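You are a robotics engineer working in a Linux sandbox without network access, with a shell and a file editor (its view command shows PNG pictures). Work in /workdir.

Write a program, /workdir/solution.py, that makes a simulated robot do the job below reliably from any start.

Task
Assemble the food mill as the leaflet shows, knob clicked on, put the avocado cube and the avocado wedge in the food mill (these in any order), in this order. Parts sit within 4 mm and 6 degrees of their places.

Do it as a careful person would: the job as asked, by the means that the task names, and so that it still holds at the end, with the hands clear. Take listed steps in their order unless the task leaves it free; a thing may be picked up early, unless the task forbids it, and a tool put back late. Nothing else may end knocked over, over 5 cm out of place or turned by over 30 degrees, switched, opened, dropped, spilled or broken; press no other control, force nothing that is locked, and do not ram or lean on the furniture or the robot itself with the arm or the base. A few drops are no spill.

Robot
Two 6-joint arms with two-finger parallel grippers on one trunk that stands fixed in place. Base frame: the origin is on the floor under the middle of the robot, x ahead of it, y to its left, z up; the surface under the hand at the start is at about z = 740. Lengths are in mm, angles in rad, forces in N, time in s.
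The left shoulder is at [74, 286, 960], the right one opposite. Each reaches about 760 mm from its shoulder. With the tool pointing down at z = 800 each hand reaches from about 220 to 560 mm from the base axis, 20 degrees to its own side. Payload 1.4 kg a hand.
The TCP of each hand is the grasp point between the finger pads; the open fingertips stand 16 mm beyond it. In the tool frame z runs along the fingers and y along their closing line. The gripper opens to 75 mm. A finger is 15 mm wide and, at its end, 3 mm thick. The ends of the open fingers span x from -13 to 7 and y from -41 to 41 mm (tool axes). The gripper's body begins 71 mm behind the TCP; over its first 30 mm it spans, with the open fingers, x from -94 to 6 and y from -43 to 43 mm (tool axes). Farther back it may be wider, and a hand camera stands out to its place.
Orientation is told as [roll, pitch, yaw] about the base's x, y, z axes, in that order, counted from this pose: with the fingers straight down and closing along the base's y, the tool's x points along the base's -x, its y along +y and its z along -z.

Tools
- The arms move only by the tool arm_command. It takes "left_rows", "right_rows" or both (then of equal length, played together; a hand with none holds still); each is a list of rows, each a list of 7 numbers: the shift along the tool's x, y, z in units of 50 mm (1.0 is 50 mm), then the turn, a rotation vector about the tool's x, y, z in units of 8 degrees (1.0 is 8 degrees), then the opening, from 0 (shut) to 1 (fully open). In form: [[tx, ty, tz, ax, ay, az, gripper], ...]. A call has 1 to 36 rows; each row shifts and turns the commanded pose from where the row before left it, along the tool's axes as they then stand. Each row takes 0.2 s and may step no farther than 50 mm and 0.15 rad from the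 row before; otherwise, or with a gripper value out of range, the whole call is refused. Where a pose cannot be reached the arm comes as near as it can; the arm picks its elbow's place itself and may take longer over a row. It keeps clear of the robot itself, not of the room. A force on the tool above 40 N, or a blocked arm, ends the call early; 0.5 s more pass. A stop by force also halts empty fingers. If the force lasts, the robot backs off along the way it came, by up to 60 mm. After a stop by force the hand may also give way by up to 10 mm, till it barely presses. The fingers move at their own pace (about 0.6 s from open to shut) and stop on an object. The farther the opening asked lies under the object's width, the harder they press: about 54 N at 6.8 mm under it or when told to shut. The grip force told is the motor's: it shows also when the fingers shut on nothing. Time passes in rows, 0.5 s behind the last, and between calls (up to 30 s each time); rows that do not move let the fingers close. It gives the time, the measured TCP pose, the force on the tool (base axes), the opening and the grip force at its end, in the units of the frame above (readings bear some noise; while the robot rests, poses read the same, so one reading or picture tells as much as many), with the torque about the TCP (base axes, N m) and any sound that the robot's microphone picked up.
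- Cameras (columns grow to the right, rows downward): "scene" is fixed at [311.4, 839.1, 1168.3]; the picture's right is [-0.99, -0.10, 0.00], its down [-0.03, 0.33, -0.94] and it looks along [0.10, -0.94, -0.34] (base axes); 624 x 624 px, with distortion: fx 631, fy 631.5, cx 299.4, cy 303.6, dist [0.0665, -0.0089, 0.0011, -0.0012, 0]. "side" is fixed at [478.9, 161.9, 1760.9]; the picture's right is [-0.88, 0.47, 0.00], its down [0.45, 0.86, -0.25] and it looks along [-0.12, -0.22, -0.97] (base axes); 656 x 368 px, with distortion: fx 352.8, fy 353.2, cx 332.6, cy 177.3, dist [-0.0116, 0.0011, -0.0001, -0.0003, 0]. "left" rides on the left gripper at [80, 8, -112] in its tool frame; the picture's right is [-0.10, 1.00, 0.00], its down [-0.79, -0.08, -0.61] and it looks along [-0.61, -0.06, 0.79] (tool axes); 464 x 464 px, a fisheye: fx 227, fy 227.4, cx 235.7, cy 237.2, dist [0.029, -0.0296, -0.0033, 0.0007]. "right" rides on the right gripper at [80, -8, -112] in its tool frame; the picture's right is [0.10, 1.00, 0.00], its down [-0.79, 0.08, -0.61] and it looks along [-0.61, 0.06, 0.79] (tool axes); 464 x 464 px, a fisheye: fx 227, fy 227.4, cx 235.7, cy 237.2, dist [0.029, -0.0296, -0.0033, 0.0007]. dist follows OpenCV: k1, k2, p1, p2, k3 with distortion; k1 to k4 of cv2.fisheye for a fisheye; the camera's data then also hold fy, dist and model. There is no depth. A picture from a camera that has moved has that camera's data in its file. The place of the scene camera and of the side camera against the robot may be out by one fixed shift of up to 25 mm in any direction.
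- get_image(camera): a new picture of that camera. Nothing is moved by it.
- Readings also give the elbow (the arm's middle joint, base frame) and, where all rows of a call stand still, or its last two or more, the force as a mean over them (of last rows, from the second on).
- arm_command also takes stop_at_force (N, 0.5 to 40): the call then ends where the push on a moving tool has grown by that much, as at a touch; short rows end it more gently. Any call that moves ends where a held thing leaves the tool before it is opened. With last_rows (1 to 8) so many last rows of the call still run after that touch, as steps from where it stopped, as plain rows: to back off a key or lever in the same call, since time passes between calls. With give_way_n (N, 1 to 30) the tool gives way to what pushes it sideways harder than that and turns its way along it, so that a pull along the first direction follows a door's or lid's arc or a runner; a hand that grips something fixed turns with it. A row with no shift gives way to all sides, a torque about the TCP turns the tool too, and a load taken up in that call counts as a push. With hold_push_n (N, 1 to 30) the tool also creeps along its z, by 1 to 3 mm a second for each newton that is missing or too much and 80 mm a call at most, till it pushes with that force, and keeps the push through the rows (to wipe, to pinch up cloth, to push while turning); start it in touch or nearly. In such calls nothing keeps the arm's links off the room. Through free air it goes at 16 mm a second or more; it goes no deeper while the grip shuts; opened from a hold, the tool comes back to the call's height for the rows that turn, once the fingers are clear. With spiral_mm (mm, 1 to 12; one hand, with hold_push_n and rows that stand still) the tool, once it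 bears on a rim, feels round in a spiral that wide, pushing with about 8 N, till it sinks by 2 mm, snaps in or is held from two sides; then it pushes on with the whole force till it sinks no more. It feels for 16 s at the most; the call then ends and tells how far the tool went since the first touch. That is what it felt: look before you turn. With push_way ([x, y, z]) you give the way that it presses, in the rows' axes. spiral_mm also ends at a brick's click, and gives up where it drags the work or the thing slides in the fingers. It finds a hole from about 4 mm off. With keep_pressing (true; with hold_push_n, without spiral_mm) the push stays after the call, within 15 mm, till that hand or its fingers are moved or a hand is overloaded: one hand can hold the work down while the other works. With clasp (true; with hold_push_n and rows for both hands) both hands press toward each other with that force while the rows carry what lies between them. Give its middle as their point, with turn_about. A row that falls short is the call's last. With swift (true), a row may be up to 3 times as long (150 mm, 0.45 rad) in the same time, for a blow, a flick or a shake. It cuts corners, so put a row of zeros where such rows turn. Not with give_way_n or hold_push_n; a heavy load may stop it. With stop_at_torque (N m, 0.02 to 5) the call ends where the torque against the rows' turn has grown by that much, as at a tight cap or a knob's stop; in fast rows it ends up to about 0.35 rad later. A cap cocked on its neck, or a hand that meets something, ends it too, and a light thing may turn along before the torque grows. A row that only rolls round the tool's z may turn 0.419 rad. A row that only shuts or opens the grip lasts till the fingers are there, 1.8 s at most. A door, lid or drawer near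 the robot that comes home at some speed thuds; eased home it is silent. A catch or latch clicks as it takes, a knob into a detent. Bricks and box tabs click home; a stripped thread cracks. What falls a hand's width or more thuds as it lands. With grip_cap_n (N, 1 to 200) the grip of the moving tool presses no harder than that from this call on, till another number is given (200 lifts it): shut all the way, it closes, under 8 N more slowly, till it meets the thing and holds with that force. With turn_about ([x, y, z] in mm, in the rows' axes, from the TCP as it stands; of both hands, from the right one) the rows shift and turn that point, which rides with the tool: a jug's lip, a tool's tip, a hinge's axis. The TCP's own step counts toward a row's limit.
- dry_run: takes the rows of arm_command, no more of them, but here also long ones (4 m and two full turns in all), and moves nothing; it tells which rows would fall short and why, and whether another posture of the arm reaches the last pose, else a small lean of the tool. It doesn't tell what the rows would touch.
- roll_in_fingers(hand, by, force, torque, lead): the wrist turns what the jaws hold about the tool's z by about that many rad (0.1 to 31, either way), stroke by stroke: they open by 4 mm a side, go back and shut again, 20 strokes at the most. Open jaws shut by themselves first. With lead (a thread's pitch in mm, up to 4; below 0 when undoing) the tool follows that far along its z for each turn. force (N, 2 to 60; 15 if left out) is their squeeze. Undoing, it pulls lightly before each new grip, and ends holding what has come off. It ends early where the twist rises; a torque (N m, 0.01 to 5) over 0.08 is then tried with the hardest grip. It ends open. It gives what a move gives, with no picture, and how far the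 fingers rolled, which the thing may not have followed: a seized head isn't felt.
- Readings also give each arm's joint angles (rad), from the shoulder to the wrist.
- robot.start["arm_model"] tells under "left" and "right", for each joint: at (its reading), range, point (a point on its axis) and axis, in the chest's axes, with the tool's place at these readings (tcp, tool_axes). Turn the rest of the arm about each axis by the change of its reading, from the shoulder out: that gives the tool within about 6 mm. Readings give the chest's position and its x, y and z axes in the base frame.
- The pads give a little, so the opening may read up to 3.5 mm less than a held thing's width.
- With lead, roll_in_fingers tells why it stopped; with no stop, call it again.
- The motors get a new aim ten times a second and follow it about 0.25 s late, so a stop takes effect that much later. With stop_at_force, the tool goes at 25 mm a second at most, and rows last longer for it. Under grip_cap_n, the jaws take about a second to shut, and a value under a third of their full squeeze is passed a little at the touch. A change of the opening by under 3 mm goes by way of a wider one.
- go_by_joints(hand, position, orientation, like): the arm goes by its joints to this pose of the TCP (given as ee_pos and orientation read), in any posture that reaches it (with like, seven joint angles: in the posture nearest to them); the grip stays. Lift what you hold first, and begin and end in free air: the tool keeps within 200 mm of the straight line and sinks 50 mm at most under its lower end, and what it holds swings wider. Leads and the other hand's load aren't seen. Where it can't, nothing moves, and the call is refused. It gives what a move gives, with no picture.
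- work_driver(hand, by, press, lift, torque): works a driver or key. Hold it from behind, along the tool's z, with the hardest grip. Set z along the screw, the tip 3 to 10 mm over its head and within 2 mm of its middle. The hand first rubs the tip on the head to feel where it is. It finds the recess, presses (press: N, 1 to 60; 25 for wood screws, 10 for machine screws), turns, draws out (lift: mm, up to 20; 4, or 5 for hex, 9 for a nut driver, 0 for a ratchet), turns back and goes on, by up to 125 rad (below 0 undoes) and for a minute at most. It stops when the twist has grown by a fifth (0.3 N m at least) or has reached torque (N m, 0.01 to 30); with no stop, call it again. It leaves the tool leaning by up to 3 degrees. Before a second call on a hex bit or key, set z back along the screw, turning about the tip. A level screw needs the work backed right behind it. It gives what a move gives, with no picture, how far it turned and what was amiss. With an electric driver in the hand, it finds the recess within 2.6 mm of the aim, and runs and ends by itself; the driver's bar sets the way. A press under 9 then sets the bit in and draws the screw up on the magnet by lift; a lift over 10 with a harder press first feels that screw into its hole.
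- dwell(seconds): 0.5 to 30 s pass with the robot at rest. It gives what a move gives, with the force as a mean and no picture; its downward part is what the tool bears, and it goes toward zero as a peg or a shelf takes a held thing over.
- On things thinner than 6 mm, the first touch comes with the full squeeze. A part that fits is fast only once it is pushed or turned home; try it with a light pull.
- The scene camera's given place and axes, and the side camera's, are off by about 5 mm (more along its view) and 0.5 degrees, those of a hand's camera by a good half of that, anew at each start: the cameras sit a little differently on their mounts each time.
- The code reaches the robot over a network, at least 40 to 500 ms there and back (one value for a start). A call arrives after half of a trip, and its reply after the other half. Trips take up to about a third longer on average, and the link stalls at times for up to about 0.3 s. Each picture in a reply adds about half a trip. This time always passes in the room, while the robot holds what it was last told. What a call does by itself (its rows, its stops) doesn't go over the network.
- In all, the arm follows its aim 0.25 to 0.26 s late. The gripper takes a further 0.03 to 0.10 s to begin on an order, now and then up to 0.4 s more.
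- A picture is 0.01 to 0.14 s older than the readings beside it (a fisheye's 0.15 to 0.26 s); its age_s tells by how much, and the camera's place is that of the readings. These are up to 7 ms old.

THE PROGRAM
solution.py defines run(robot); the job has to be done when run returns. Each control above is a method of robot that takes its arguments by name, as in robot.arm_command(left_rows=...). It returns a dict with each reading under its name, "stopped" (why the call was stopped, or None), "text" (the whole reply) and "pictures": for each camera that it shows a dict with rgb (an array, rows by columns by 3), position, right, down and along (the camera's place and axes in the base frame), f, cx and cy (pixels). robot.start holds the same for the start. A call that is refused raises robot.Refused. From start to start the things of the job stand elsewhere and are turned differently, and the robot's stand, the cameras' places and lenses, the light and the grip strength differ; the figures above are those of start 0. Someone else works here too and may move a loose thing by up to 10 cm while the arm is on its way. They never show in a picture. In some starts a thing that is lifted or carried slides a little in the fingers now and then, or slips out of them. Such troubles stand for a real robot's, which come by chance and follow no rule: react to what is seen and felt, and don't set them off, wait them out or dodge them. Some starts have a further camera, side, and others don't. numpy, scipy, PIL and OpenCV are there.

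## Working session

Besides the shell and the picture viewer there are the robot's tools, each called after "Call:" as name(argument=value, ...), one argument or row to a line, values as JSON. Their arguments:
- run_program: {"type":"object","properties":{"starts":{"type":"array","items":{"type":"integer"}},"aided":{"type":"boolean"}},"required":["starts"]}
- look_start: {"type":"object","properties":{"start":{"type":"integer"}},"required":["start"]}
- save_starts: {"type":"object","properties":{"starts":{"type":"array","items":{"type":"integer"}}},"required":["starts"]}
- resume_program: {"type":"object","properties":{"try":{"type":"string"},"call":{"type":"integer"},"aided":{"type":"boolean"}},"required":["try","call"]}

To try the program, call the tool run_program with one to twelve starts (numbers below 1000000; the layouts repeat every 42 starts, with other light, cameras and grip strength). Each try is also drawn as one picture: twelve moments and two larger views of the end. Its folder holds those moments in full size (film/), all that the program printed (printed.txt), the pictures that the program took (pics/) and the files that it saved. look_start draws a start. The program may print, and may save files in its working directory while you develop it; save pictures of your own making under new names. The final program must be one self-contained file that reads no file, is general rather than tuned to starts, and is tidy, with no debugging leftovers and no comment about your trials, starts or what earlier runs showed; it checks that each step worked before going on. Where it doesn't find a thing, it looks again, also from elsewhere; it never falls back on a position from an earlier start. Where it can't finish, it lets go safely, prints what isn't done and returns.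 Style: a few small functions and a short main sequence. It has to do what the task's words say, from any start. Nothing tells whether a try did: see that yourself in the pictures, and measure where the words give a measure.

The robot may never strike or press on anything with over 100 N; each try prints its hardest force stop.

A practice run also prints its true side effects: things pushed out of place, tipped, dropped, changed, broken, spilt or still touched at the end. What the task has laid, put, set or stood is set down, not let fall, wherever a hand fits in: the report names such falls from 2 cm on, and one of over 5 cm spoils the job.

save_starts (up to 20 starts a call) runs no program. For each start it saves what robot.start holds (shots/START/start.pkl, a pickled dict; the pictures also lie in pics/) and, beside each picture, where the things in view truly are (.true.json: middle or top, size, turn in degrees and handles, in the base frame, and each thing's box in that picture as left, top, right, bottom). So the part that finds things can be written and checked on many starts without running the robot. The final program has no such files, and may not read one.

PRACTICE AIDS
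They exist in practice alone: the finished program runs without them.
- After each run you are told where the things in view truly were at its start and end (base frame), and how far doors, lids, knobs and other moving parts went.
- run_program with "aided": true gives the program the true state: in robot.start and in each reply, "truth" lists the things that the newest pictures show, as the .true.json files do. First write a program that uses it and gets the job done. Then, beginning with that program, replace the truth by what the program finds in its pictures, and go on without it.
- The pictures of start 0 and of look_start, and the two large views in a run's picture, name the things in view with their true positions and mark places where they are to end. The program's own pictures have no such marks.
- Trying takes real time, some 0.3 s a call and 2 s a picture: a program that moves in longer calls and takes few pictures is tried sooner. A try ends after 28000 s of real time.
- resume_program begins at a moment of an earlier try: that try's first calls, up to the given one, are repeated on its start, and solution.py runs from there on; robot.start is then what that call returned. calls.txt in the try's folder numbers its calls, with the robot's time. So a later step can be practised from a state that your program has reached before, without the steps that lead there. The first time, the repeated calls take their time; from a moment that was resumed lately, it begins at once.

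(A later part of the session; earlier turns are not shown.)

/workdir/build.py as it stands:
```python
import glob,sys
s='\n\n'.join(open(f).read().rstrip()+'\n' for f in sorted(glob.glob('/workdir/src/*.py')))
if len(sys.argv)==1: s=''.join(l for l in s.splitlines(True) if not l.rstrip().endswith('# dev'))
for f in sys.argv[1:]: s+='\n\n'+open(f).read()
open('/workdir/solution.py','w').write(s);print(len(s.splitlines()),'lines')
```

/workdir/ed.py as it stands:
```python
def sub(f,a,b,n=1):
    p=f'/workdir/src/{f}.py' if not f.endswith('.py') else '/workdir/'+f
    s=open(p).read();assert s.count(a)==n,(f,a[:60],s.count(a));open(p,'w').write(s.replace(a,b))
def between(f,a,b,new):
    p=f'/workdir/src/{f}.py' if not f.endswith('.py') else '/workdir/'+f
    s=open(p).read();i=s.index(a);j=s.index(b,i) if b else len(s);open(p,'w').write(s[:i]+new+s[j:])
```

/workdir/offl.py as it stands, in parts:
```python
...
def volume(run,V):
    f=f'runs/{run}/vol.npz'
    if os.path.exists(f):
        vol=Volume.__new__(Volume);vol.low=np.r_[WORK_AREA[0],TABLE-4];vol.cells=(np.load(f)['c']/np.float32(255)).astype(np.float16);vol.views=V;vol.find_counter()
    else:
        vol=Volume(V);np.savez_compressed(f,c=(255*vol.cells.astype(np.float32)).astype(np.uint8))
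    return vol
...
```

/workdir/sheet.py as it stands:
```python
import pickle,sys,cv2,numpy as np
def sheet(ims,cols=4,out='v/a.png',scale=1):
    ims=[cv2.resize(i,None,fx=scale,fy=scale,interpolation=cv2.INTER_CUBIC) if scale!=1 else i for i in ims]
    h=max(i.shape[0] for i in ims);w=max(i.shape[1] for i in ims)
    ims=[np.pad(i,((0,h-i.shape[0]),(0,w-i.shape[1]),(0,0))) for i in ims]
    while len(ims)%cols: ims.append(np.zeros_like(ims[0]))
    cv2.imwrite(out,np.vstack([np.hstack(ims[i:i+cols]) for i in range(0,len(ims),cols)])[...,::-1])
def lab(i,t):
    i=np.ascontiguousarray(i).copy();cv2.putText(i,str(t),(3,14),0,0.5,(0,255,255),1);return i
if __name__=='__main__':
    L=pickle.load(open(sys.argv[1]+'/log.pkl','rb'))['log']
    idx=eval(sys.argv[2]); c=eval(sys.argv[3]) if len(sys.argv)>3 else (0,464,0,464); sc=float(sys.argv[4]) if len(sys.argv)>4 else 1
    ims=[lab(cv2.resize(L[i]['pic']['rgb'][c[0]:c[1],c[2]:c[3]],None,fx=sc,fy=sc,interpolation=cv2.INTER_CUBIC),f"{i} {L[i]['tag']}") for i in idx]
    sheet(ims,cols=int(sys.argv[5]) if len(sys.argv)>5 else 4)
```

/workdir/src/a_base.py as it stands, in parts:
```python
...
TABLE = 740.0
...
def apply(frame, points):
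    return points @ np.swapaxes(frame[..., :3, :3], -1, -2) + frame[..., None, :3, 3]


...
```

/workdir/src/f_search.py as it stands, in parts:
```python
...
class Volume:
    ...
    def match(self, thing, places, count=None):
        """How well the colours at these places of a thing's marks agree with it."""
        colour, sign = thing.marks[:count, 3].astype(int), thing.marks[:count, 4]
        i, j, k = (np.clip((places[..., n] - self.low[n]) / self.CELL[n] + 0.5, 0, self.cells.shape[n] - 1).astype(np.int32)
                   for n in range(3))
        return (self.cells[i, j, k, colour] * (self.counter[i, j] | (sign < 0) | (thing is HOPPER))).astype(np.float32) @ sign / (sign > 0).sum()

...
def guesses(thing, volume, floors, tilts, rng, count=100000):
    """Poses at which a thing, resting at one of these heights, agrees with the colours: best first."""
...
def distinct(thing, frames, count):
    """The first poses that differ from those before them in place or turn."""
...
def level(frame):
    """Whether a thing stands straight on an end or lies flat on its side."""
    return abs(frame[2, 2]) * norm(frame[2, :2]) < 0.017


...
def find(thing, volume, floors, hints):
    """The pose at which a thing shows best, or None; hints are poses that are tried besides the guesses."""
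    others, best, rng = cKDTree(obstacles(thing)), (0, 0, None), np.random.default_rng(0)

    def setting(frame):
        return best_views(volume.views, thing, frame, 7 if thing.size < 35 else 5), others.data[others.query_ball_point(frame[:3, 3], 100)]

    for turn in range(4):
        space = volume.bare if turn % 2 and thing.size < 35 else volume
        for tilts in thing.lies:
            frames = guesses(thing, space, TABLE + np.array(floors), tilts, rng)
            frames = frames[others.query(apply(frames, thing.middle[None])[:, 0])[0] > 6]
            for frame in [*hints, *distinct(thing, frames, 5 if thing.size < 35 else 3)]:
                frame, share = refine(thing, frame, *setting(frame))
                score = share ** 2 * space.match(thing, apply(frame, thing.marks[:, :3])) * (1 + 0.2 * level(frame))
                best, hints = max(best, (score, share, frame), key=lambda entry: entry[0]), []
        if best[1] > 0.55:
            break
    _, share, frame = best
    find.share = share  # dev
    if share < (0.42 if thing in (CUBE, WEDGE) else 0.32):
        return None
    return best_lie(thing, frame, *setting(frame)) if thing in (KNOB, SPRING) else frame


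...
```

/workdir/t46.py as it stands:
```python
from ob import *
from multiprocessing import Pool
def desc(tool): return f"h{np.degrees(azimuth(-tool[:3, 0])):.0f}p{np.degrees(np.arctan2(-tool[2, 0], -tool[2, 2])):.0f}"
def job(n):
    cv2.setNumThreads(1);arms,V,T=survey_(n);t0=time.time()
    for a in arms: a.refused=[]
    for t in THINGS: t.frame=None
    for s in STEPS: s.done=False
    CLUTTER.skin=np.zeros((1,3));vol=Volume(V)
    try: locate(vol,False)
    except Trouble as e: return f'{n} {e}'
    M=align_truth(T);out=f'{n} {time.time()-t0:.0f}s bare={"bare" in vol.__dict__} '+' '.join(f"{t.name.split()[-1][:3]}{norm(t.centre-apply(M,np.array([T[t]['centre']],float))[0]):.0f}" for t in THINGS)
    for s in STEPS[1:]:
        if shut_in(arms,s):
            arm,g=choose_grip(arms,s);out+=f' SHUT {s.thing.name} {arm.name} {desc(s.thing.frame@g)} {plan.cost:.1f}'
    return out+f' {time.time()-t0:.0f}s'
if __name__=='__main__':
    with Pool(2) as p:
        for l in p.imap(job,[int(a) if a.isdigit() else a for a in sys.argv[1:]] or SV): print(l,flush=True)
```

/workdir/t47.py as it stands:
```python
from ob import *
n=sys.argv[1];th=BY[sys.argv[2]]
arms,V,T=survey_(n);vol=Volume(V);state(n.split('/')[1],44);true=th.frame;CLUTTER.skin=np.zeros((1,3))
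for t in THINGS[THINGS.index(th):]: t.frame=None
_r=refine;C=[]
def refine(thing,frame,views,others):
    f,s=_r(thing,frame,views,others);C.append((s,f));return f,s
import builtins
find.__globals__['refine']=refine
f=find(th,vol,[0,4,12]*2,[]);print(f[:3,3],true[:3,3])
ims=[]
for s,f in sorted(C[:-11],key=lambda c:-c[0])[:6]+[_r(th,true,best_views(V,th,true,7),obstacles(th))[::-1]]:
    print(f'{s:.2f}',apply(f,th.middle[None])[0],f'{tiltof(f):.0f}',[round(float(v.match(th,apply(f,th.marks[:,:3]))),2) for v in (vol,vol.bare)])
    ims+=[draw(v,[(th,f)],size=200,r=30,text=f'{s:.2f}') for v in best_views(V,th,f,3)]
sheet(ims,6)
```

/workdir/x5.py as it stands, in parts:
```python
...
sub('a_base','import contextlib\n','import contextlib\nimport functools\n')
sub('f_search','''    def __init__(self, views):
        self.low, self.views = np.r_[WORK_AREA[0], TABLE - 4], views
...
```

```bash
cd /workdir; cat dbg.py r1.py res.sh sm.sh lg.sh ob.py ed.py; ls runs sv
```

```text
# development harness: recording, overlays, state for resuming
import glob, pickle, time, traceback, os, json, functools
np.set_printoptions(precision=1, suppress=True, linewidth=200)
NAMES = dict(zip([t.name for t in THINGS], ['yellow pudding basin', 'mill hopper', 'blue tasting dish', 'oak peg board', 'sieve disc', 'crank paddle', 'avocado wedge', 'avocado cube', 'lock knob', 'coil spring']))
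LOG = open('log.txt', 'w', buffering=1)
_print = print
def note(*a): _print(f'[{D.n} {D.t:.0f}s]', *a, file=LOG)
class D: cur = None; n = 0; t = 0; truth = {}; k = 0; arms = []
class Recorder:
    def __init__(s, robot): s.robot, s.start, s.Refused = robot, robot.start, robot.Refused; s.f = open('rec.pk', 'wb')
    def __getattr__(s, name):
        if name.startswith('__'): raise AttributeError(name)
        def call(**k):
            r = getattr(s.robot, name)(**k); D.n += 1; D.t = r.get('t', D.t)
            for t in r.get('truth') or []:
                o = D.truth.get(t['name']); D.truth[t['name']] = t
                if o and not any(NAMES[a.load.name] == t['name'] for a in D.arms if a.load) and t['name'] != 'food mill' and norm(np.subtract(t['centre'], o['centre'])) > 5 and (t['name'] != D.cur or norm(np.subtract(t['centre'], o['centre'])) > 25):
                    note('MOVED', t['name'], np.subtract(t['centre'], o['centre']))
                if any(NAMES[a.load.name] == t['name'] for a in D.arms if a.load): t['held'] = 1
            if r.get('stopped'): note('STOPPED', r['stopped'])
            for l in r.get('text', '').split('\n') if name == 'arm_command' else []:
                if l.split(':')[0].replace('right_', '').replace('left_', '') not in ('t', 'ee_pos', 'orientation', 'wrist_force', 'torque', 'width', 'finger_force', 'joint angles', 'elbow', 'chest position', 'chest axes', 'mean force', 'truth', '') and 'joints allow' not in l: note('TEXT', l[:300])
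            if name == 'dry_run' and 'short' in r['text']: note('DRY', r['text'][:120])
            pickle.dump((D.n, name, k, {a: b for a, b in r.items() if a != 'pictures'}), s.f); s.f.flush()
            return r
        return call
def tr(th):
    t = D.truth.get(NAMES[th.name]); b = D.truth.get(NAMES['basin'])
    return f"T{np.array(t['centre'])} y{t['yaw']:.0f} t{t['tilt']}" if t else ''
def tiltof(F): return np.degrees(np.arccos(np.clip(F[2, 2], -1, 1)))
def draw(view, items, size=400, pad=14, text='', focus=None):
    Dp = depth_picture(view, np.vstack([apply(f, s.skin) for s, f in items]))
    P = [apply(f, s.outline(view, f, 2.0)[:, :3]) for s, f in items]
    A = view.project(apply(items[0][1], items[0][0].skin[::5]))
    P = [view.project(p[visible(view, p, Dp)]) for p in P]
    c = (A.min(0) + A.max(0)) / 2; r = min(232, max(45, (A.max(0) - A.min(0)).max() / 2 + pad)); k = size / 2 / r
    M = np.array([[k, 0, size / 2 - k * c[0]], [0, k, size / 2 - k * c[1]]])
    im = cv2.warpAffine(view.rgb, M, (size, size), flags=cv2.INTER_CUBIC)
    for p, col in zip(P, [(0, 255, 0), (0, 80, 255), (255, 0, 255), (0, 255, 255), (255, 255, 0), (255, 0, 0), (255, 255, 255)] * 3):
        for u in p @ M[:, :2].T + M[:, 2]: cv2.circle(im, (int(u[0] * 4), int(u[1] * 4)), 3, col, -1, cv2.LINE_AA, 2)
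    cv2.putText(im, text, (3, 14), 0, 0.5, (0, 255, 255), 1)
    return im
_fit = fit
def fit(shapes, views, place, *a, **k):
    out = _fit(shapes, views, place, *a, **k); D.last = (shapes, views, place, out); return out
def packview(v): return {**{k: x for k, x in v.__dict__.items() if k in ('width', 'play', 'q', 'error', 'frame', 'eye', 'tool', 'focal', 'centre', 'lens')}, 'arm': v.arm.name, 'rgb': cv2.imencode('.png', v.rgb)[1], 'clear': cv2.imencode('.png', v.clear)[1]}
def state():
    return dict(n=D.n, done=[s.done for s in STEPS], frames=[t.frame for t in THINGS], clutter=CLUTTER.skin.astype(np.float32), brink=getattr(CLUTTER, 'brink', np.zeros((1, 3)))[::3].astype(np.float32), arms=[{k: (v.name if k == 'load' and v else v) for k, v in a.__dict__.items() if k not in ('robot', 'other', 'reply', 'sight')} | {'sight': packview(a.sight) if hasattr(a, 'sight') else None} for a in D.arms])
def unpack(d, arms):
    v = View.__new__(View); v.__dict__.update(d); v.arm = arms[d['arm'] == 'right']; v.rgb = cv2.imdecode(d['rgb'], -1); v.clear = cv2.imdecode(d['clear'], -1); return v
def restore(S, arms):
    for t, f in zip(THINGS, S['frames']): t.frame = f
    for s, d in zip(STEPS, S.get('done', [])): s.done = d
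    if 'clutter' in S: CLUTTER.skin = S['clutter']
    CLUTTER.brink = S.get('brink', np.zeros((1, 3)))
    for a, d in zip(arms, S['arms']):
        a.__dict__.update(d); a.load = next((t for t in THINGS if t.name == d['load']), None); a.sight = d.get('sight') and unpack(d['sight'], arms)
_observe = observe
def observe(spreads, views, *a, **k):
    before = {t: t.frame for t in spreads}; D.k += 1; tb = [v.tool[:3, 3] for v in views]
    pickle.dump((dict(state(), clutter=np.zeros((1, 3)), brink=np.zeros((1, 3))), {t.name: s for t, s in spreads.items()}, [packview(v) for v in views], dict(D.truth)), open(f'o{D.k:03d}.pk', 'wb'))
    out = _observe(spreads, views, *a, **k); shapes, vs, place, (x, hits, counts) = D.last
    cv2.imwrite(f'o{D.k:03d}.jpg', np.hstack([draw(v, [(s, s.frame) for i, s in enumerate(shapes)], text=f'{D.k} {v.arm.name}') for j, v in list(enumerate(vs))[-2:]])[..., ::-1])
    th = shapes[0]; rel = th.frame[:3, 3] - (DISC.frame[:3, 3] if DISC in shapes[1:] else shapes[-1].frame[:3, 3])
    note(f'o{D.k}', th.name, 'moved', th.centre - apply(before[th], th.middle[None])[0], 'drift', *[v.tool[:3, 3] - t for v, t in zip(views, tb) if v.play], f'tilt{tiltof(th.frame):.1f}', f'rel{rel}' if len(shapes) > 1 else f'z{th.frame[2, 3]:.1f}', ' '.join(f'{s.name[:3]}' + '/'.join(f'{h / (c + 1e-9):.2f}({c:.0f})' for h, c in zip(hits[i], counts[i])) for i, s in enumerate(shapes[:1] + shapes[1:]) if i == 0 or i == len(shapes) - 1), tr(th))
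    return out
def traced(f, show):
    @functools.wraps(f)
    def g(*a, **k):
        out = f(*a, **k); m = show(out, *a, **k)
        if m: note(m)
        return out
    return g
def force(a): return np.array(a.reply.get(a.name + '_mean force', a.reply[a.name + '_wrist_force']))
#(Arm.settle, lambda o, a, t, *x, **k: f'  settle {a.tool[:3, 3] - t[:3, 3]} {gap(a.tool, t)[1]:.1f}deg F{force(a)}')
Arm.shift = traced(Arm.shift, lambda o, a, t, *x, **k: f'    shift {a.tool[:3, 3] - t[:3, 3]} z{a.tool[2, 3]:.1f} lag{forward(a.side, a.q)[:3, 3] - a.aim[:3, 3]} F{force(a)} w{a.width}')
Arm.travel = traced(Arm.travel, lambda o, a, t, *x, **k: f'  travel {a.name} {t[:3, 3]} off {a.tool[:3, 3] - t[:3, 3]} {gap(a.tool, t)[1]:.1f}deg' if norm(a.tool[:3, 3] - t[:3, 3]) > 9 or a.load else '')
Arm.set_fingers = traced(Arm.set_fingers, lambda o, a, *x, **k: f"  fingers {a.width} {a.reply[a.name + '_finger_force']}N")
def desc(side, tool): return f"h{np.degrees(azimuth(-tool[:3, 0])):.0f} p{np.degrees(np.arctan2(-tool[2, 0], -tool[2, 2])):.0f} q{inverse(side, tool)}"
choose_grip = traced(choose_grip, lambda o, arms, st: f'GRIP {st.thing.name} {o[0].name} {desc(o[0].side, st.thing.frame @ o[1])} {plan.cost:.1f}')
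choose_goal = traced(choose_goal, lambda o, arms, a, st: f'GOAL {"mill" if len(o) == 1 else "rest"} {o[0][:3, 3]} {desc(a.side, o[0] @ inv(a.hold))} {plan.cost:.1f}')
sits = traced(sits, lambda o, st, v: f'SITS {o} {(st.thing.frame - seat(st, 0))[:3, 3]}')
shows_in_hopper = traced(shows_in_hopper, lambda o, *x: f'GREEN {o} {x[0].frame is not None and x[0].centre} {tr(x[0])}')
lower = traced(lower, lambda o, *x: f'LOWER {o:.1f}')
find = traced(find, lambda o, t, *x: f'  find {t.name} {find.share:.2f} ' + ('NONE ' if o is None else f'{apply(o, t.middle[None])[0]} t{tiltof(o):.0f} ') + tr(t))
orient_knob = traced(orient_knob, lambda o, v: f'  knob tilt {tiltof(KNOB.frame):.0f} {1e5 * hole_contrast(KNOB.frame, v):.2f} {1e5 * hole_contrast(KNOB.frame @ KNOB_FLIP, v):.2f}')
def print(*a):
    import sys; e = sys.exc_info()[1]
    note('PRINT', *a); _print(*a)
    if e is not None and not isinstance(e, Trouble): note(traceback.format_exc())
best_move = traced(best_move, lambda o, th, *x: f'  best_move {th[0].name} {apply(o, th[0].centre[None])[0] - th[0].centre} {norm(six(o)[3:]):.0f}deg')
_init = Arm.__init__
def init(a, *x): _init(a, *x); D.arms.append(a)
Arm.__init__ = init
_do = do
def do(arms, step):
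    if not step.done: pickle.dump(state(), open(f'state{D.n}.pk', 'wb')); note('==== DO', step.thing.name); D.cur = NAMES[step.thing.name]
    return _do(arms, step)
_sih = shows_in_hopper
def shows_in_hopper(thing, views):
    pickle.dump((state(), [packview(v) for v in views], dict(D.truth)), open(f'green{D.n}.pk', 'wb')); return _sih(thing, views)
_locate = locate
def locate(volume, *a):
    pickle.dump((state(), [packview(v) for v in volume.views], dict(D.truth)), open(f'survey{D.n}.pk', 'wb')); return _locate(volume, *a)
_run = run
SURVEY_SHIFTS = SURVEY_SHIFTS[:6]
Arm.approach = traced(Arm.approach, lambda o, a, t, h: f'  approach {o} {a.name} {t[:3, 3]} off {a.tool[:3, 3] - lifted(t, h)[:3, 3]} trunk {trunk_gap(t):.0f}')
post_watcher = traced(post_watcher, lambda o, a, spot, tools: f'WATCHER {a.other.tool[:3, 3]} q{a.other.q} room {arm_gap(-a.side, a.other.tool[None], tools)[0]:.0f}')
def run(robot):
    robot = Recorder(robot)
    try: (resumed if 'resumed' in globals() else _run)(robot)
    except Exception: note(traceback.format_exc()); print(traceback.format_exc()[-300:])
    pickle.dump(state(), open(f'state{D.n}.pk', 'wb'))
def revive(robot, path):
    arms = [Arm.__new__(Arm), Arm.__new__(Arm)]; S = pickle.load(open('/workdir/runs/' + path, 'rb')); restore(S, arms); D.n = S['n']; D.arms = arms
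    for a, o in zip(arms, arms[::-1]): a.robot, a.other = robot, o
    r = robot.dwell(seconds=0.5)
    for f in sorted(glob.glob(os.path.dirname('/workdir/runs/' + path) + '/survey*.pk'), key=lambda f: int(f.split('survey')[1][:-3]))[:1]:
        ATLAS.views = [unpack(v, arms) for v in pickle.load(open(f, 'rb'))[1]]
        for v in ATLAS.views: add_features(v); add_grain(v)
    for a in arms: a.read(r)
    return arms
_sp = seat_part
def seat_part(arm, step, goal):
    for k in range(5):
        watch(arm, True)
        goal = seat(step, azimuth(goal[:3, 0]))
        g = pose(ring(4, 0, 5)[k]) @ goal
        note('OFFSET', (g - goal)[:3, 3], tr(BASIN))
        lower(arm, step, g); note('RESULT', step.thing.frame[:3, 3] - BASIN.frame[:3, 3], tr(BASIN), tr(HOPPER))
        bring_to(arm, goal, step.entry + 5); bring_to(arm, goal, step.entry + 40)
    _sp(arm, step, goal)
def resumed(robot):
    arms = revive(robot, '022_start5/state44.pk')
    do(arms, STEPS[0])
bring_to = traced(bring_to, lambda o, a, g, h: f'   hook {h} {inv(g)[:3, :3] @ (a.load.frame - g)[:3, 3]} t{tiltof(a.load.frame):.1f} F{force(a)}' if h < 1 else '')
#!/bin/bash
# res.sh RUN N first last
cat > r1.py <<F
def resumed(robot):
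    arms = revive(robot, '$1/state$2.pk')
    for step in STEPS[$3:$4]:
        do(arms, step)
F
python3 build.py dbg.py r1.py
#!/bin/bash
# sm.sh RUN... : short summary
for r in "$@"; do for d in runs/${r}*; do echo "## $d"; W=${W:-130} ./lg.sh $(basename $d) | grep -E 'GRIP|GOAL rest|SITS|LOWER|GREEN|PRINT|TEXT|STOP|DRY|Error|NONE|MOVED' | sed -E 's/ q\[[^]]*\]//; s/ [0-9]+s\]/]/' | awk '/GRIP|PRINT/{printf "\n"} {printf "%s ", $0}' ; echo; done; done
#!/bin/bash
# lg.sh RUN [from] [to] : condensed log between call numbers
awk -v a=${2:-0} -v b=${3:-99999} '{n=substr($1,2)+0} $1!~/^\[/ || (n>=a && n<=b)' runs/$1/log.txt | sed 's/  */ /g; s/\[ /[/g' | cut -c1-${W:-200}
from dev import *
NAMES=dict(zip([t.name for t in THINGS],['yellow pudding basin','mill hopper','blue tasting dish','oak peg board','sieve disc','crank paddle','avocado wedge','avocado cube','lock knob','coil spring']))
BY={t.name:t for t in THINGS}
def unpack(d,arms):
    v=View.__new__(View);v.__dict__.update(d);v.arm=arms[d['arm']=='right'];v.rgb=cv2.imdecode(d['rgb'],-1);v.clear=cv2.imdecode(d['clear'],-1);return v
def restore(S):
    arms=[Arm.__new__(Arm),Arm.__new__(Arm)]
    for t,f in zip(THINGS,S['frames']): t.frame=f
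    CLUTTER.skin=S['clutter'];CLUTTER.brink=S.get('brink',np.zeros((1,3)))
    for s,d in zip(STEPS,S.get('done',[])): s.done=d
    for a,d,o in zip(arms,S['arms'],arms[::-1]):
        a.__dict__.update(d);a.other=o;a.load=BY.get(d['load']);a.sight=d.get('sight') and unpack(d['sight'],arms)
        if 'tool' not in d: a.correct(a.offset)
    return arms
def obs(run,k):
    S,sp,V,T=pickle.load(open(f'runs/{run}/o{k:03d}.pk','rb'));arms=restore(S)
    return arms,{BY[n]:s for n,s in sp.items()},[unpack(v,arms) for v in V],{t:T.get(NAMES[t.name]) for t in THINGS}
def state(run,n=None):
    if n is None: n=max(int(f.split('state')[1][:-3]) for f in glob.glob(f'runs/{run}/state*.pk'))
    return restore(pickle.load(open(f'runs/{run}/state{n}.pk','rb')))
def rectified(view,centre,half=100,size=800):
    """upright pinhole picture towards centre"""
    z=unit(centre-view.eye);x=unit(np.cross(z,UP));y=np.cross(z,x);u=np.linspace(-half,half,size)
    P=centre+u[None,:,None]*x+u[:,None,None]*y
    im=cv2.remap(view.rgb,view.project(P).astype(np.float32),None,cv2.INTER_CUBIC);d=norm(centre-view.eye)
    def proj(p): q=p-view.eye;return (np.stack([q@x,q@y],-1)/(q@z)[...,None]*d+half)*(size-1)/2/half
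    return im,proj
def dots(im,p,col=(0,255,0),r=3):
    for u in p: cv2.circle(im,(int(u[0]*4),int(u[1]*4)),r,col,-1,cv2.LINE_AA,2)
def survey_(name):
    S,V,T=pickle.load(open(name if '/' in str(name) else f'sv/{int(name):04d}.pk','rb'));arms=restore(S)
    V=[dict(v,play=0.8) for v in V]
    return arms,[unpack(v,arms) for v in V],{t:T.get(NAMES[t.name]) for t in THINGS}|{n:t for n,t in T.items() if n not in NAMES.values()}
SV=sorted(int(f[3:7]) for f in glob.glob('sv/????.pk'))
def tiltof(F): return np.degrees(np.arccos(np.clip(F[2,2],-1,1)))
def align_truth(T):
    """rigid planar map from truth to the survey's frame"""
    A=np.array([T[t]['centre'][:2] for t in (BASIN,DISH,DISC,CUBE,WEDGE)]);B=np.array([t.centre[:2] for t in (BASIN,DISH,DISC,CUBE,WEDGE)])
    a,b=A-A.mean(0),B-B.mean(0);ang=np.arctan2((a[:,0]*b[:,1]-a[:,1]*b[:,0]).sum(),(a*b).sum())
    return pose([*B.mean(0),0])@spin('z',ang)@pose([*-A.mean(0),0])
def sub(f,a,b,n=1):
    p=f'/workdir/src/{f}.py' if not f.endswith('.py') else '/workdir/'+f
    s=open(p).read();assert s.count(a)==n,(f,a[:60],s.count(a));open(p,'w').write(s.replace(a,b))
def between(f,a,b,new):
    p=f'/workdir/src/{f}.py' if not f.endswith('.py') else '/workdir/'+f
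    s=open(p).read();i=s.index(a);j=s.index(b,i) if b else len(s);open(p,'w').write(s[:i]+new+s[j:])
runs:
004_start2
005_start2
006_start4
007_start2
008_start126
008_start47
008_start50
008_start51
008_start58
008_start59
008_start65
008_start67
008_start69
008_start73
008_start77
008_start86
009_start2
009_start4
010_start0
010_start2
011_start3
011_start6
012_start3
012_start6
013_start0
014_start18
014_start3
015_start18
015_start3
016_start18
017_start18
018_start18
019_start3
019_start6
020_start3
020_start6
021_start0
022_start23
022_start3
022_start5
022_start8
023_start5
024_start5
025_start5
026_start5
027_start5
028_start0
028_start23
028_start27
028_start5
029_start11
029_start23
029_start25
029_start27
029_start29
029_start6
030_start1
030_start2
030_start28
030_start38
030_start4
030_start7

sv:
0003.cl
0003.loc
0003.pk
0006.cl
0006.loc
0006.pk
0018.cl
0018.loc
0018.pk
0047.cl
0047.loc
0047.pk
0050.cl
0050.loc
0050.pk
0051.cl
0051.loc
0051.pk
0058.cl
0058.loc
0058.pk
0059.cl
0059.loc
0059.pk
0065.cl
0065.loc
0065.pk
0067.cl
0067.loc
0067.pk
0069.cl
0069.loc
0069.pk
0073.cl
0073.loc
0073.pk
0077.cl
0077.loc
0077.pk
0086.cl
0086.loc
0086.pk
0126.cl
0126.loc
0126.pk
```

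```bash
cd /workdir; export OMP_NUM_THREADS=1 OPENBLAS_NUM_THREADS=1; python3 build.py; cat dev.py | head -30; sed -i 's/for v in (vol,vol.bare)\])/for v in (vol,vol.bare)], cKDTree(obstacles(th)).query(apply(f,th.middle+0.6*(th.skin-th.middle)))[0].min().round(1), cKDTree(obstacles(th)).query(apply(f,th.middle[None]))[0].round(1))/' t47.py; time python3 t47.py runs/030_start2/survey44.pk spring
```

```text
1658 lines
import glob,pickle,json,time,sys
for f in sorted(glob.glob('/workdir/src/*.py')): exec(compile(open(f).read(),f,'exec'))
from sheet import sheet,lab
np.set_printoptions(precision=2,suppress=True,linewidth=200)
def picframe(p):
    return pose(p['position'],Rotation.from_matrix(np.array([p['right'],p['down'],p['along']]).T).as_matrix())
def readframe(r,h): return pose(r[h+'_ee_pos'],Rotation.from_euler('xyz',r[h+'_orientation']).as_matrix())@spin('y',np.pi)
def draw(view,items,size=464,pad=12,g=1,centre=None,r=None,text=''):
    D=depth_picture(view,np.vstack([np.zeros((0,3))]+[apply(f,s.skin) for s,f in items if isinstance(s,Shape)]))
    P=[apply(f,s.outline(view,f,2.0)[:,:3] if isinstance(s,Shape) else s) for s,f in items]
    P=[view.project(p[visible(view,p,D)] if isinstance(s,Shape) else p) for p,(s,f) in zip(P,items)]
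    A=np.vstack(P) if sum(map(len,P)) else np.array([[0,0],[464,464.]])
    c=(A.min(0)+A.max(0))/2 if centre is None else np.array(centre,float);r=r or min(232,(A.max(0)-A.min(0)).max()/2+pad);k=size/2/r
    M=np.array([[k,0,size/2-k*c[0]],[0,k,size/2-k*c[1]]])
    im=cv2.warpAffine((255*(view.rgb/255.)**g).astype(np.uint8),M,(size,size),flags=cv2.INTER_CUBIC)
    for p,col in zip(P,[(0,255,0),(0,80,255),(255,0,255),(0,255,255),(255,255,0),(255,0,0),(255,255,255)]*3):
        for u in p@M[:,:2].T+M[:,2]: cv2.circle(im,(int(u[0]*4),int(u[1]*4)),3,col,-1,cv2.LINE_AA,2)
    return lab(im,text)
[ 278.33 -222.3   744.34] [ 278.35 -222.33  744.38]
0.56 [ 318.34 -203.04  745.75] 90 [0.35, 0.35] 0.4 [4.8]
0.52 [ 318.06 -202.81  745.73] 90 [0.4, 0.4] 0.6 [4.9]
0.51 [ 322.84 -208.74  745.92] 90 [0.39, 0.39] 0.3 [4.7]
0.50 [ 278.4  -222.39  754.24] 0 [0.47, 0.47] 6.5 [11.5]
0.49 [ 278.41 -222.42  754.23] 0 [0.49, 0.49] 6.5 [11.5]
0.47 [ 278.41 -222.38  754.25] 0 [0.46, 0.46] 6.5 [11.5]
0.49 [ 278.33 -222.3   754.41] 0 [0.42, 0.42] 6.7 [11.6]
real	0m46.696s
user	0m45.152s
sys	0m1.513s
```

```bash
cd /workdir; export OMP_NUM_THREADS=1 OPENBLAS_NUM_THREADS=1; python3 - <<'E'
from ed import *
between('f_search','    for turn in range(4):','        if best[1] > 0.55:','''    def apart(frames):
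        return others.query(apply(frames, thing.middle[None])[..., 0, :])[0] > 6

    for turn in range(4):
        space = volume.bare if turn % 2 and thing.size < 35 else volume
        for tilts in thing.lies:
            frames = guesses(thing, space, TABLE + np.array(floors), tilts, rng)
            for guess in [*hints, *distinct(thing, frames[apart(frames)], 5 if thing.size < 35 else 3)]:
                frame, share = refine(thing, guess, *setting(frame := guess))
                score = share ** 2 * space.match(thing, apply(frame, thing.marks[:, :3])) * (1 + 0.2 * level(frame))
                best, hints = max(best, (score * (apart(frame) >= apart(guess)), share, frame), key=lambda entry: entry[0]), []
''')
sub('f_search','setting(frame := guess)','setting(guess)')
E
time python3 t46.py runs/030_start2/survey44.pk runs/030_start4/survey44.pk runs/030_start28/survey44.pk runs/030_start7/survey44.pk
```

```text
runs/030_start2/survey44.pk 72s bare=True bas2 hop2 dis1 boa1 dis1 pad1 wed2 cub2 kno1 spr1 73s
runs/030_start4/survey44.pk 78s bare=True bas2 hop2 dis1 boa5 dis2 pad1 wed2 cub2 kno1 spr3 79s
runs/030_start28/survey44.pk 45s bare=False bas2 hop1 dis1 boa4 dis2 pad1 wed2 cub1 kno1 spr1 46s
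runs/030_start7/survey44.pk 74s bare=True bas2 hop1 dis3 boa4 dis1 pad1 wed3 cub1 kno2 spr3 SHUT knob left h-11p40 10.9 80s
real	2m41.640s
user	4m24.174s
sys	0m10.440s
```

```bash
cd /workdir; python3 build.py dbg.py; cp -r src src_old7
```

```text
1786 lines
```

Call:
run_program(
  starts=[7,49,28,13],
  aided=true,
)

```text
start 7: the program ran to its end; ended at 882 s after 293 calls; force stops 0; side effects: none; picture: runs/031_start7/film.png
truly, at the start (base frame, mm): yellow pudding basin middle [528.0, 102.0, 776.0], turned -73.0 degrees; mill hopper middle [555.0, 346.0, 774.0], turned 78.0 degrees; sieve disc middle [638.0, -69.0, 793.0], turned -77.0 degrees; crank paddle middle [510.0, -94.0, 800.0], turned 0.0 degrees; coil spring middle [557.0, -259.0, 750.0], turned -33.0 degrees; lock knob middle [659.0, 97.0, 749.0], turned -96.0 degrees; avocado cube middle [334.0, -165.0, 756.0], turned 35.0 degrees; food mill top [547.0, 308.0, 765.0], turned -12.0 degrees; avocado wedge middle [377.0, -126.0, 756.0], turned 47.0 degrees; blue tasting dish middle [355.0, -146.0, 744.0], turned 41.0 degrees; condensed milk tin middle [397.0, -325.0, 773.0], turned -90.0 degrees; oak peg board middle [500.0, -122.0, 757.0], turned -90.0 degrees; sprinkles jar middle [482.0, -325.0, 777.0], turned -90.0 degrees; vanilla bottle middle [560.0, -333.0, 781.0], turned -90.0 degrees; chocolate tub middle [607.0, -247.0, 767.0], turned -90.0 degrees; brown carton left bottom flap middle [410.0, -465.0, 748.0], turned to 0.0 degrees (shut 90.0, open 0.0)
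truly, at the end (base frame, mm): yellow pudding basin middle [528.0, 102.0, 776.0], turned -73.0 degrees; mill hopper middle [555.0, 346.0, 774.0], turned 78.0 degrees; sieve disc middle [638.0, -69.0, 793.0], turned -77.0 degrees; crank paddle middle [510.0, -94.0, 800.0], turned 0.0 degrees; coil spring middle [557.0, -259.0, 750.0], turned -33.0 degrees; lock knob middle [654.0, 157.0, 749.0], turned -96.0 degrees; avocado cube middle [334.0, -165.0, 756.0], turned 35.0 degrees; food mill top [547.0, 308.0, 765.0], turned -12.0 degrees; avocado wedge middle [377.0, -126.0, 756.0], turned 47.0 degrees; condensed milk tin middle [397.0, -325.0, 773.0], turned -90.0 degrees; brown carton left bottom flap middle [410.0, -465.0, 748.0], turned to 0.0 degrees (shut 90.0, open 0.0); brown carton front bottom flap middle [406.0, -490.0, 742.0], turned to 0.0 degrees (shut 90.0, open 0.0); sprinkles jar middle [482.0, -325.0, 777.0], turned -90.0 degrees; brown carton left wall middle [500.0, -465.0, 748.0], turned to 2.0 degrees (shut 90.0, open 0.0); vanilla bottle middle [560.0, -333.0, 781.0], turned -90.0 degrees; blue tasting dish middle [355.0, -146.0, 744.0], turned 41.0 degrees
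truly, parts that move: brown carton left bottom flap turns from 90 (shut) to 0 (open) degrees: 0 at the start, 0 to 0 on the way, 0 at the end; brown carton front bottom flap turns from 90 (shut) to 0 (open) degrees: 0 at the start, 0 to 0 on the way, 0 at the end; brown carton left wall turns from 90 (shut) to 0 (open) degrees: 2 at the start, 2 to 2 on the way, 2 at the end; brown carton left top flap turns from 90 (shut) to 0 (open) degrees: 0 at the start, 0 to 0 on the way, 0 at the end
Trouble: the knob is not where it was.
Trouble: the knob is not where it was.
Trouble: the knob is not where it was.
Trouble: the knob is not where it was.
Trouble: the knob is not where it was.
Trouble: the knob is not where it was.
Not done: hopper, disc, paddle, spring, knob, avocado wedge, avocado cube

start 49: the program ran to its end; ended at 898 s after 305 calls; force stops 0; side effects: none; picture: runs/031_start49/film.png
truly, at the start (base frame, mm): yellow pudding basin middle [528.0, 102.0, 776.0], turned -73.0 degrees; mill hopper middle [555.0, 346.0, 774.0], turned 78.0 degrees; sieve disc middle [638.0, -69.0, 793.0], turned -77.0 degrees; crank paddle middle [510.0, -94.0, 800.0], turned 0.0 degrees; coil spring middle [557.0, -259.0, 750.0], turned -33.0 degrees; lock knob middle [659.0, 97.0, 749.0], turned -96.0 degrees; avocado cube middle [334.0, -165.0, 756.0], turned 35.0 degrees; food mill top [547.0, 308.0, 765.0], turned -12.0 degrees; avocado wedge middle [377.0, -126.0, 756.0], turned 47.0 degrees; blue tasting dish middle [355.0, -146.0, 744.0], turned 41.0 degrees; condensed milk tin middle [397.0, -325.0, 773.0], turned -90.0 degrees; oak peg board middle [500.0, -122.0, 757.0], turned -90.0 degrees; sprinkles jar middle [482.0,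 -325.0, 777.0], turned -90.0 degrees; vanilla bottle middle [560.0, -333.0, 781.0], turned -90.0 degrees; chocolate tub middle [607.0, -247.0, 767.0], turned -90.0 degrees; brown carton left bottom flap middle [410.0, -465.0, 748.0], turned to 0.0 degrees (shut 90.0, open 0.0)
truly, at the end (base frame, mm): yellow pudding basin middle [528.0, 102.0, 776.0], turned -73.0 degrees; mill hopper middle [555.0, 346.0, 774.0], turned 78.0 degrees; sieve disc middle [638.0, -69.0, 793.0], turned -77.0 degrees; crank paddle middle [510.0, -94.0, 800.0], turned 0.0 degrees; coil spring middle [557.0, -259.0, 750.0], turned -33.0 degrees; lock knob middle [659.0, 97.0, 749.0], turned -96.0 degrees; avocado cube middle [334.0, -165.0, 756.0], turned 35.0 degrees; food mill top [547.0, 308.0, 765.0], turned -12.0 degrees; avocado wedge middle [377.0, -126.0, 756.0], turned 47.0 degrees; condensed milk tin middle [397.0, -325.0, 773.0], turned -90.0 degrees; brown carton left bottom flap middle [410.0, -465.0, 748.0], turned to 0.0 degrees (shut 90.0, open 0.0); brown carton front bottom flap middle [406.0, -490.0, 742.0], turned to 0.0 degrees (shut 90.0, open 0.0); sprinkles jar middle [482.0, -325.0, 777.0], turned -90.0 degrees; brown carton left wall middle [500.0, -465.0, 748.0], turned to 2.0 degrees (shut 90.0, open 0.0); brown carton middle [500.0, -490.0, 742.0], turned -90.0 degrees; vanilla bottle middle [560.0, -333.0, 781.0], turned -90.0 degrees
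truly, parts that move: brown carton left bottom flap turns from 90 (shut) to 0 (open) degrees: 0 at the start, 0 to 0 on the way, 0 at the end; brown carton front bottom flap turns from 90 (shut) to 0 (open) degrees: 0 at the start, 0 to 0 on the way, 0 at the end; brown carton left wall turns from 90 (shut) to 0 (open) degrees: 2 at the start, 2 to 2 on the way, 2 at the end; brown carton left top flap turns from 90 (shut) to 0 (open) degrees: 0 at the start, 0 to 0 on the way, 0 at the end
Trouble: the knob is not where it was.
Trouble: the knob is not where it was.
Trouble: the knob is not where it was.
Trouble: the knob is not where it was.
Trouble: the knob is not where it was.
Trouble: the knob is not where it was.
Not done: hopper, disc, paddle, spring, knob, avocado wedge, avocado cube

start 28: the program ran to its end; ended at 802 s after 444 calls; force stops 0; side effects: none; picture: runs/031_start28/film.png
truly, at the start (base frame, mm): yellow pudding basin middle [577.0, -11.0, 776.0], turned -96.0 degrees; mill hopper middle [470.0, 181.0, 774.0], turned -2.0 degrees; sieve disc middle [407.0, 9.0, 793.0], turned 153.0 degrees; crank paddle middle [432.0, -326.0, 767.0], turned -163.0 degrees; coil spring middle [569.0, -270.0, 750.0], turned 126.0 degrees; lock knob middle [609.0, -256.0, 749.0], turned 11.0 degrees; avocado cube middle [370.0, -218.0, 756.0], turned -117.0 degrees; food mill top [432.0, 182.0, 765.0], turned -92.0 degrees; avocado wedge middle [349.0, -272.0, 756.0], turned -105.0 degrees; blue tasting dish middle [359.0, -245.0, 744.0], turned -111.0 degrees; condensed milk tin middle [397.0, -425.0, 773.0], turned -90.0 degrees; oak peg board middle [500.0, -222.0, 757.0], turned -90.0 degrees; sprinkles jar middle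 [482.0, -425.0, 777.0], turned -90.0 degrees; vanilla bottle middle [560.0, -433.0, 781.0], turned -90.0 degrees; chocolate tub middle [607.0, -347.0, 767.0], turned -90.0 degrees; brown carton left bottom flap middle [410.0, -565.0, 748.0], turned to 0.0 degrees (shut 90.0, open 0.0)
truly, at the end (base frame, mm): yellow pudding basin middle [577.0, -11.0, 776.0], turned -96.0 degrees; mill hopper middle [557.0, -42.0, 810.0], turned -120.0 degrees; sieve disc middle [576.0, -8.0, 833.0], turned 103.0 degrees; crank paddle middle [584.0, -5.0, 834.0], turned 21.0 degrees; coil spring middle [576.0, -8.0, 865.0], turned 148.0 degrees; lock knob middle [576.0, -8.0, 885.0], turned 34.0 degrees; avocado cube middle [572.0, -35.0, 814.0], turned -26.0 degrees; food mill top [576.0, -10.0, 802.0], turned 150.0 degrees; avocado wedge middle [546.0, -5.0, 804.0], turned -165.0 degrees; condensed milk tin middle [397.0, -425.0, 773.0], turned -90.0 degrees; sprinkles jar middle [482.0, -425.0, 777.0], turned -90.0 degrees; blue tasting dish middle [359.0, -245.0, 744.0], turned -111.0 degrees; brown carton left bottom flap middle [410.0, -565.0, 748.0], turned to 0.0 degrees (shut 90.0, open 0.0); brown carton front bottom flap middle [406.0, -590.0, 742.0], turned to 0.0 degrees (shut 90.0, open 0.0); vanilla bottle middle [560.0, -433.0, 781.0], turned -90.0 degrees; brown carton left wall middle [500.0, -565.0, 748.0], turned to 2.0 degrees (shut 90.0, open 0.0)
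truly, parts that move: brown carton left bottom flap turns from 90 (shut) to 0 (open) degrees: 0 at the start, 0 to 0 on the way, 0 at the end; brown carton front bottom flap turns from 90 (shut) to 0 (open) degrees: 0 at the start, 0 to 0 on the way, 0 at the end; brown carton left wall turns from 90 (shut) to 0 (open) degrees: 2 at the start, 2 to 2 on the way, 2 at the end
The mill is assembled and both pieces of avocado are in it.

start 13: the program ran to its end; ended at 751 s after 406 calls; force stops 0; side effects: none; picture: runs/031_start13/film.png
truly, at the start (base frame, mm): yellow pudding basin middle [524.0, -95.0, 776.0], turned -89.0 degrees; mill hopper middle [443.0, 131.0, 774.0], turned 78.0 degrees; sieve disc middle [627.0, -296.0, 793.0], turned -88.0 degrees; crank paddle middle [494.0, -278.0, 800.0], turned -6.0 degrees; coil spring middle [406.0, -30.0, 750.0], turned -127.0 degrees; lock knob middle [632.0, -128.0, 749.0], turned -61.0 degrees; avocado cube middle [357.0, -197.0, 756.0], turned 102.0 degrees; food mill top [435.0, 94.0, 765.0], turned -12.0 degrees; avocado wedge middle [340.0, -141.0, 756.0], turned 114.0 degrees; blue tasting dish middle [348.0, -169.0, 744.0], turned 108.0 degrees; oak peg board middle [481.0, -305.0, 757.0], turned -96.0 degrees; condensed milk tin middle [397.0, -475.0, 773.0], turned -90.0 degrees; sprinkles jar middle [482.0, -475.0, 777.0], turned -90.0 degrees; vanilla bottle middle [560.0, -483.0, 781.0], turned -90.0 degrees; chocolate tub middle [607.0, -397.0, 767.0], turned -90.0 degrees; brown carton left bottom flap middle [410.0, -615.0, 748.0], turned to 0.0 degrees (shut 90.0, open 0.0)
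truly, at the end (base frame, mm): yellow pudding basin middle [524.0, -95.0, 776.0], turned -89.0 degrees; mill hopper middle [559.0, -82.0, 810.0], turned 20.0 degrees; sieve disc middle [524.0, -94.0, 833.0], turned -67.0 degrees; crank paddle middle [533.0, -94.0, 834.0], turned -1.0 degrees; coil spring middle [523.0, -95.0, 865.0], turned -146.0 degrees; lock knob middle [524.0, -94.0, 885.0], turned -104.0 degrees; avocado cube middle [504.0, -122.0, 812.0], turned 127.0 degrees; food mill top [524.0, -95.0, 802.0], turned -70.0 degrees; avocado wedge middle [505.0, -82.0, 805.0], turned -16.0 degrees; condensed milk tin middle [397.0, -475.0, 773.0], turned -90.0 degrees; sprinkles jar middle [482.0, -475.0, 777.0], turned -90.0 degrees; oak peg board middle [478.0, -305.0, 757.0], turned -95.0 degrees; blue tasting dish middle [350.0, -169.0, 744.0], turned 107.0 degrees; brown carton left bottom flap middle [410.0, -615.0, 748.0], turned to 0.0 degrees (shut 90.0, open 0.0); vanilla bottle middle [560.0, -483.0, 781.0], turned -90.0 degrees; can lid middle [530.0, 520.0, 752.0], turned -90.0 degrees
truly, parts that move: brown carton left bottom flap turns from 90 (shut) to 0 (open) degrees: 0 at the start, 0 to 0 on the way, 0 at the end; brown carton front bottom flap turns from 90 (shut) to 0 (open) degrees: 0 at the start, 0 to 0 on the way, 0 at the end; brown carton left wall turns from 90 (shut) to 0 (open) degrees: 2 at the start, 2 to 2 on the way, 2 at the end
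The mill is assembled and both pieces of avocado are in it.
```

```bash
cd /workdir; ./lg.sh 031_start49 | head -60; ./sm.sh 031_start28 031_start13
```

```text
[3 7s] fingers 75.2 0.1N
[7 16s] fingers 74.8 0.1N
[26 60s] fingers 74.8 0.1N
[44 104s] fingers 75.2 0.1N
[44 104s] find basin 0.75 [537.7 92.6 774.4] t0 T[528. 102. 776.] y-73 t0
[44 104s] find hopper 0.60 [570.9 336.7 774.6] t0 T[555. 346. 774.] y78 t0
[44 104s] find dish 0.77 [356.6 -151.3 741.6] t0 T[355. -146. 744.] y41 t0
[44 104s] find board 0.58 [503.5 -132. 758.8] t0 T[500. -122. 757.] y-90 t0
[44 104s] find disc 0.71 [641.2 -82.5 794. ] t0 T[638. -69. 793.] y-77 t0
[44 104s] find paddle 0.68 [512.9 -103.5 800. ] t2 T[510. -94. 800.] y0 t2
[44 104s] find avocado wedge 0.76 [379. -132.1 754. ] t0 T[377. -126. 756.] y47 t0
[44 104s] find avocado cube 0.70 [334.1 -169.1 754.5] t0 T[334. -165. 756.] y35 t0
[44 104s] find knob 0.76 [668.8 84.2 747.1] t0 T[659. 97. 749.] y-96 t0
[44 104s] find spring 0.48 [555.9 -271.2 747.7] t0 T[557. -259. 750.] y-33 t0
[44 104s] knob tilt 0 0.00 -0.18
[44 104s] GRIP knob left h-10 p40 q[0.4 1.3 0.8 0.4 1.7 0.1] 11.0
[46 140s] approach True left [661.2 85.6 759.3] off [-0.6 0.5 0.1] trunk 345
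[47 140s] best_move knob [0. 0. 0.] 0deg
[47 140s] o1 knob moved [0. 0. 0.] drift tilt0.0 z738.1 kno0.00(0) T[659. 97. 749.] y-96 t0
[48 143s] shift [1.1 -1.3 0.9] z798.2 lag[0.7 -1. 1. ] F[2.1 -0.8 0.1] w37.1
[49 144s] shift [0.2 0.3 1.8] z779.1 lag[0.8 -0.7 2.8] F[-4.6 1.7 1.5] w37.1
[50 144s] o2 knob moved [0. -0.2 0.1] drift [0. 0. 0.] tilt0.0 z738.2 kno0.00(0)/0.00(63) T[659. 97. 749.] y-96 t0
[50 144s] PRINT Trouble: the knob is not where it was.
[53 151s] fingers 75.2 0.1N
[57 163s] fingers 74.8 0.0N
[76 208s] fingers 74.8 0.1N
[94 251s] fingers 75.2 0.1N
[94 251s] find basin 0.73 [537.8 92.7 774.2] t0 T[528. 102. 776.] y-73 t0
[94 251s] find hopper 0.59 [570.9 337. 774.6] t0 T[555. 346. 774.] y78 t0
[94 251s] find dish 0.73 [356.4 -151.3 741.7] t0 T[355. -146. 744.] y41 t0
[94 251s] find board 0.62 [502.4 -131.4 762.6] t0 T[500. -122. 757.] y-90 t0
[94 251s] find disc 0.72 [641.2 -82.2 793.7] t0 T[638. -69. 793.] y-77 t0
[94 251s] find paddle 0.69 [512.9 -103.5 799.7] t1 T[510. -94. 800.] y0 t2
[94 251s] find avocado wedge 0.75 [379.2 -132.2 753.7] t0 T[377. -126. 756.] y47 t0
[94 251s] find avocado cube 0.71 [334.3 -169.2 754.3] t0 T[334. -165. 756.] y35 t0
[94 251s] find knob 0.77 [669. 84.2 746.9] t0 T[659. 97. 749.] y-96 t0
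[94 251s] find spring 0.48 [555.7 -271.1 747.6] t0 T[557. -259. 750.] y-33 t0
[94 251s] knob tilt 0 0.00 -0.16
[94 251s] GRIP knob left h-2 p40 q[0.4 1.3 0.7 0.5 1.8 0.3] 9.4
[96 288s] approach True left [661.2 84.5 759.1] off [0.2 0.2 8.4] trunk 344
[97 288s] best_move knob [0. 0. 0.] 0deg
[97 288s] o3 knob moved [0. 0. 0.] drift tilt0.0 z737.9 kno0.00(0) T[659. 97. 749.] y-96 t0
[98 291s] shift [-0.1 -0. -4.8] z792.3 lag[0.2 0.2 3.1] F[-3.1 1.3 0.9] w36.8
[99 292s] shift [1.5 -0.2 1.9] z778.9 lag[1.6 0.1 5.1] F[3.2 -1.4 0.1] w36.8
[100 292s] o4 knob moved [-0.1 -0.2 -0.1] drift [0. 0. 0.] tilt0.0 z737.8 kno0.00(0)/0.00(76) T[659. 97. 749.] y-96 t0
[100 292s] PRINT Trouble: the knob is not where it was.
[103 299s] fingers 75.2 0.1N
[107 311s] fingers 75.0 0.0N
[126 355s] fingers 75.0 0.0N
[144 399s] fingers 75.2 0.0N
[144 399s] find basin 0.74 [537.8 92.7 774. ] t0 T[528. 102. 776.] y-73 t0
[144 399s] find hopper 0.59 [571. 336.5 774.5] t0 T[555. 346. 774.] y78 t0
[144 399s] find dish 0.77 [356.6 -151.3 741.4] t0 T[355. -146. 744.] y41 t0
[144 399s] find board 0.68 [501.4 -131.1 763.8] t0 T[500. -122. 757.] y-90 t0
[144 399s] find disc 0.72 [640.9 -82.5 794.3] t0 T[638. -69. 793.] y-77 t0
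[144 399s] find paddle 0.66 [512.9 -103.6 799.9] t2 T[510. -94. 800.] y0 t2
[144 399s] find avocado wedge 0.73 [378.9 -132.2 753.9] t0 T[377. -126. 756.] y47 t0
[144 399s] find avocado cube 0.69 [334.3 -169.2 753.8] t0 T[334. -165. 756.] y35 t0
[144 399s] find knob 0.78 [668.6 84.3 747.3] t0 T[659. 97. 749.] y-96 t0
[144 399s] find spring 0.55 [555.3 -271. 748.4] t0 T[557. -259. 750.] y-33 t0
## runs/031_start28

[44] GRIP hopper left h-1 p15 6.3 [57] GOAL rest [482.6 145.2 740. ] h-100 p15 6.2 
[68] GRIP hopper right h80 p40 0.9 [103] LOWER -0.8 [108] SITS True [0. 0. -1.] 
[112] GRIP disc right h73 p45 0.3 [145] LOWER 0.7 [150] SITS True [0.9 -0.5 0.7] 
[154] GRIP paddle right h-29 p22 8.6 [167] GOAL rest [408.6 70.5 747.1] h78 p20 8.6 
[179] GRIP paddle left h-95 p0 3.4 [230] LOWER 74.2 [254] LOWER 0.1 [259] SITS True [0.7 0.4 -2. ] 
[263] GRIP spring right h3 p45 0.8 [297] LOWER -2.3 [302] SITS True [1.4 -0.3 -2.6] 
[306] GRIP knob right h6 p45 0.4 [339] LOWER 0.1 [340] TEXT heard: snap 
[348] GRIP avocado wedge right h75 p-0 0.5 [385] LOWER -2.2 [394] GREEN True [551.3 -7. 801.8] T[550. -11. 805.] y-161 t12 
[396] GRIP avocado cube right h-27 p10 1.8 [433] LOWER -1.4 [434] MOVED avocado wedge [-4. 4. -1.] [442] GREEN True [581.3 -22.4 801.8] T[572. -35. 814.] y-26 t16 
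[444] PRINT The mill is assembled and both pieces of avocado are in it. 
## runs/031_start13
[44] find board 0.16 NONE T[481. -305. 757.] y-96 t0 
[44] GRIP knob right h73 p50 7.7 [57] GOAL rest [434.8 -182.2 740. ] h40 p50 5.2 
[70] GRIP hopper right h78 p40 2.8 [107] LOWER -0.5 [112] SITS True [0. 0. -0.8] 
[116] GRIP disc right h1 p36 0.3 [149] LOWER 0.2 [154] SITS True [0.9 1.1 -0.9] 
[158] GRIP paddle right h-6 p28 0.2 [198] LOWER 1.4 [203] SITS True [-0.8 1.6 0.1] 
[207] GRIP spring right h40 p30 0.6 [250] LOWER -1.2 [255] SITS True [-1.9 1. -0.5] 
[259] GRIP knob right h30 p35 1.2 [301] LOWER 1.3 [302] TEXT heard: snap 
[310] GRIP avocado wedge right h114 p-10 0.6 [347] LOWER -2.7 [356] GREEN True [502.1 -84. 799.9] T[505. -82. 805.] y-16 t12 
[358] GRIP avocado cube right h11 p10 1.6 [395] LOWER -2.2 [404] GREEN True [508.5 -121. 800. ] T[504. -122. 812.] y127 t12 
[406] PRINT The mill is assembled and both pieces of avocado are in it. 
```

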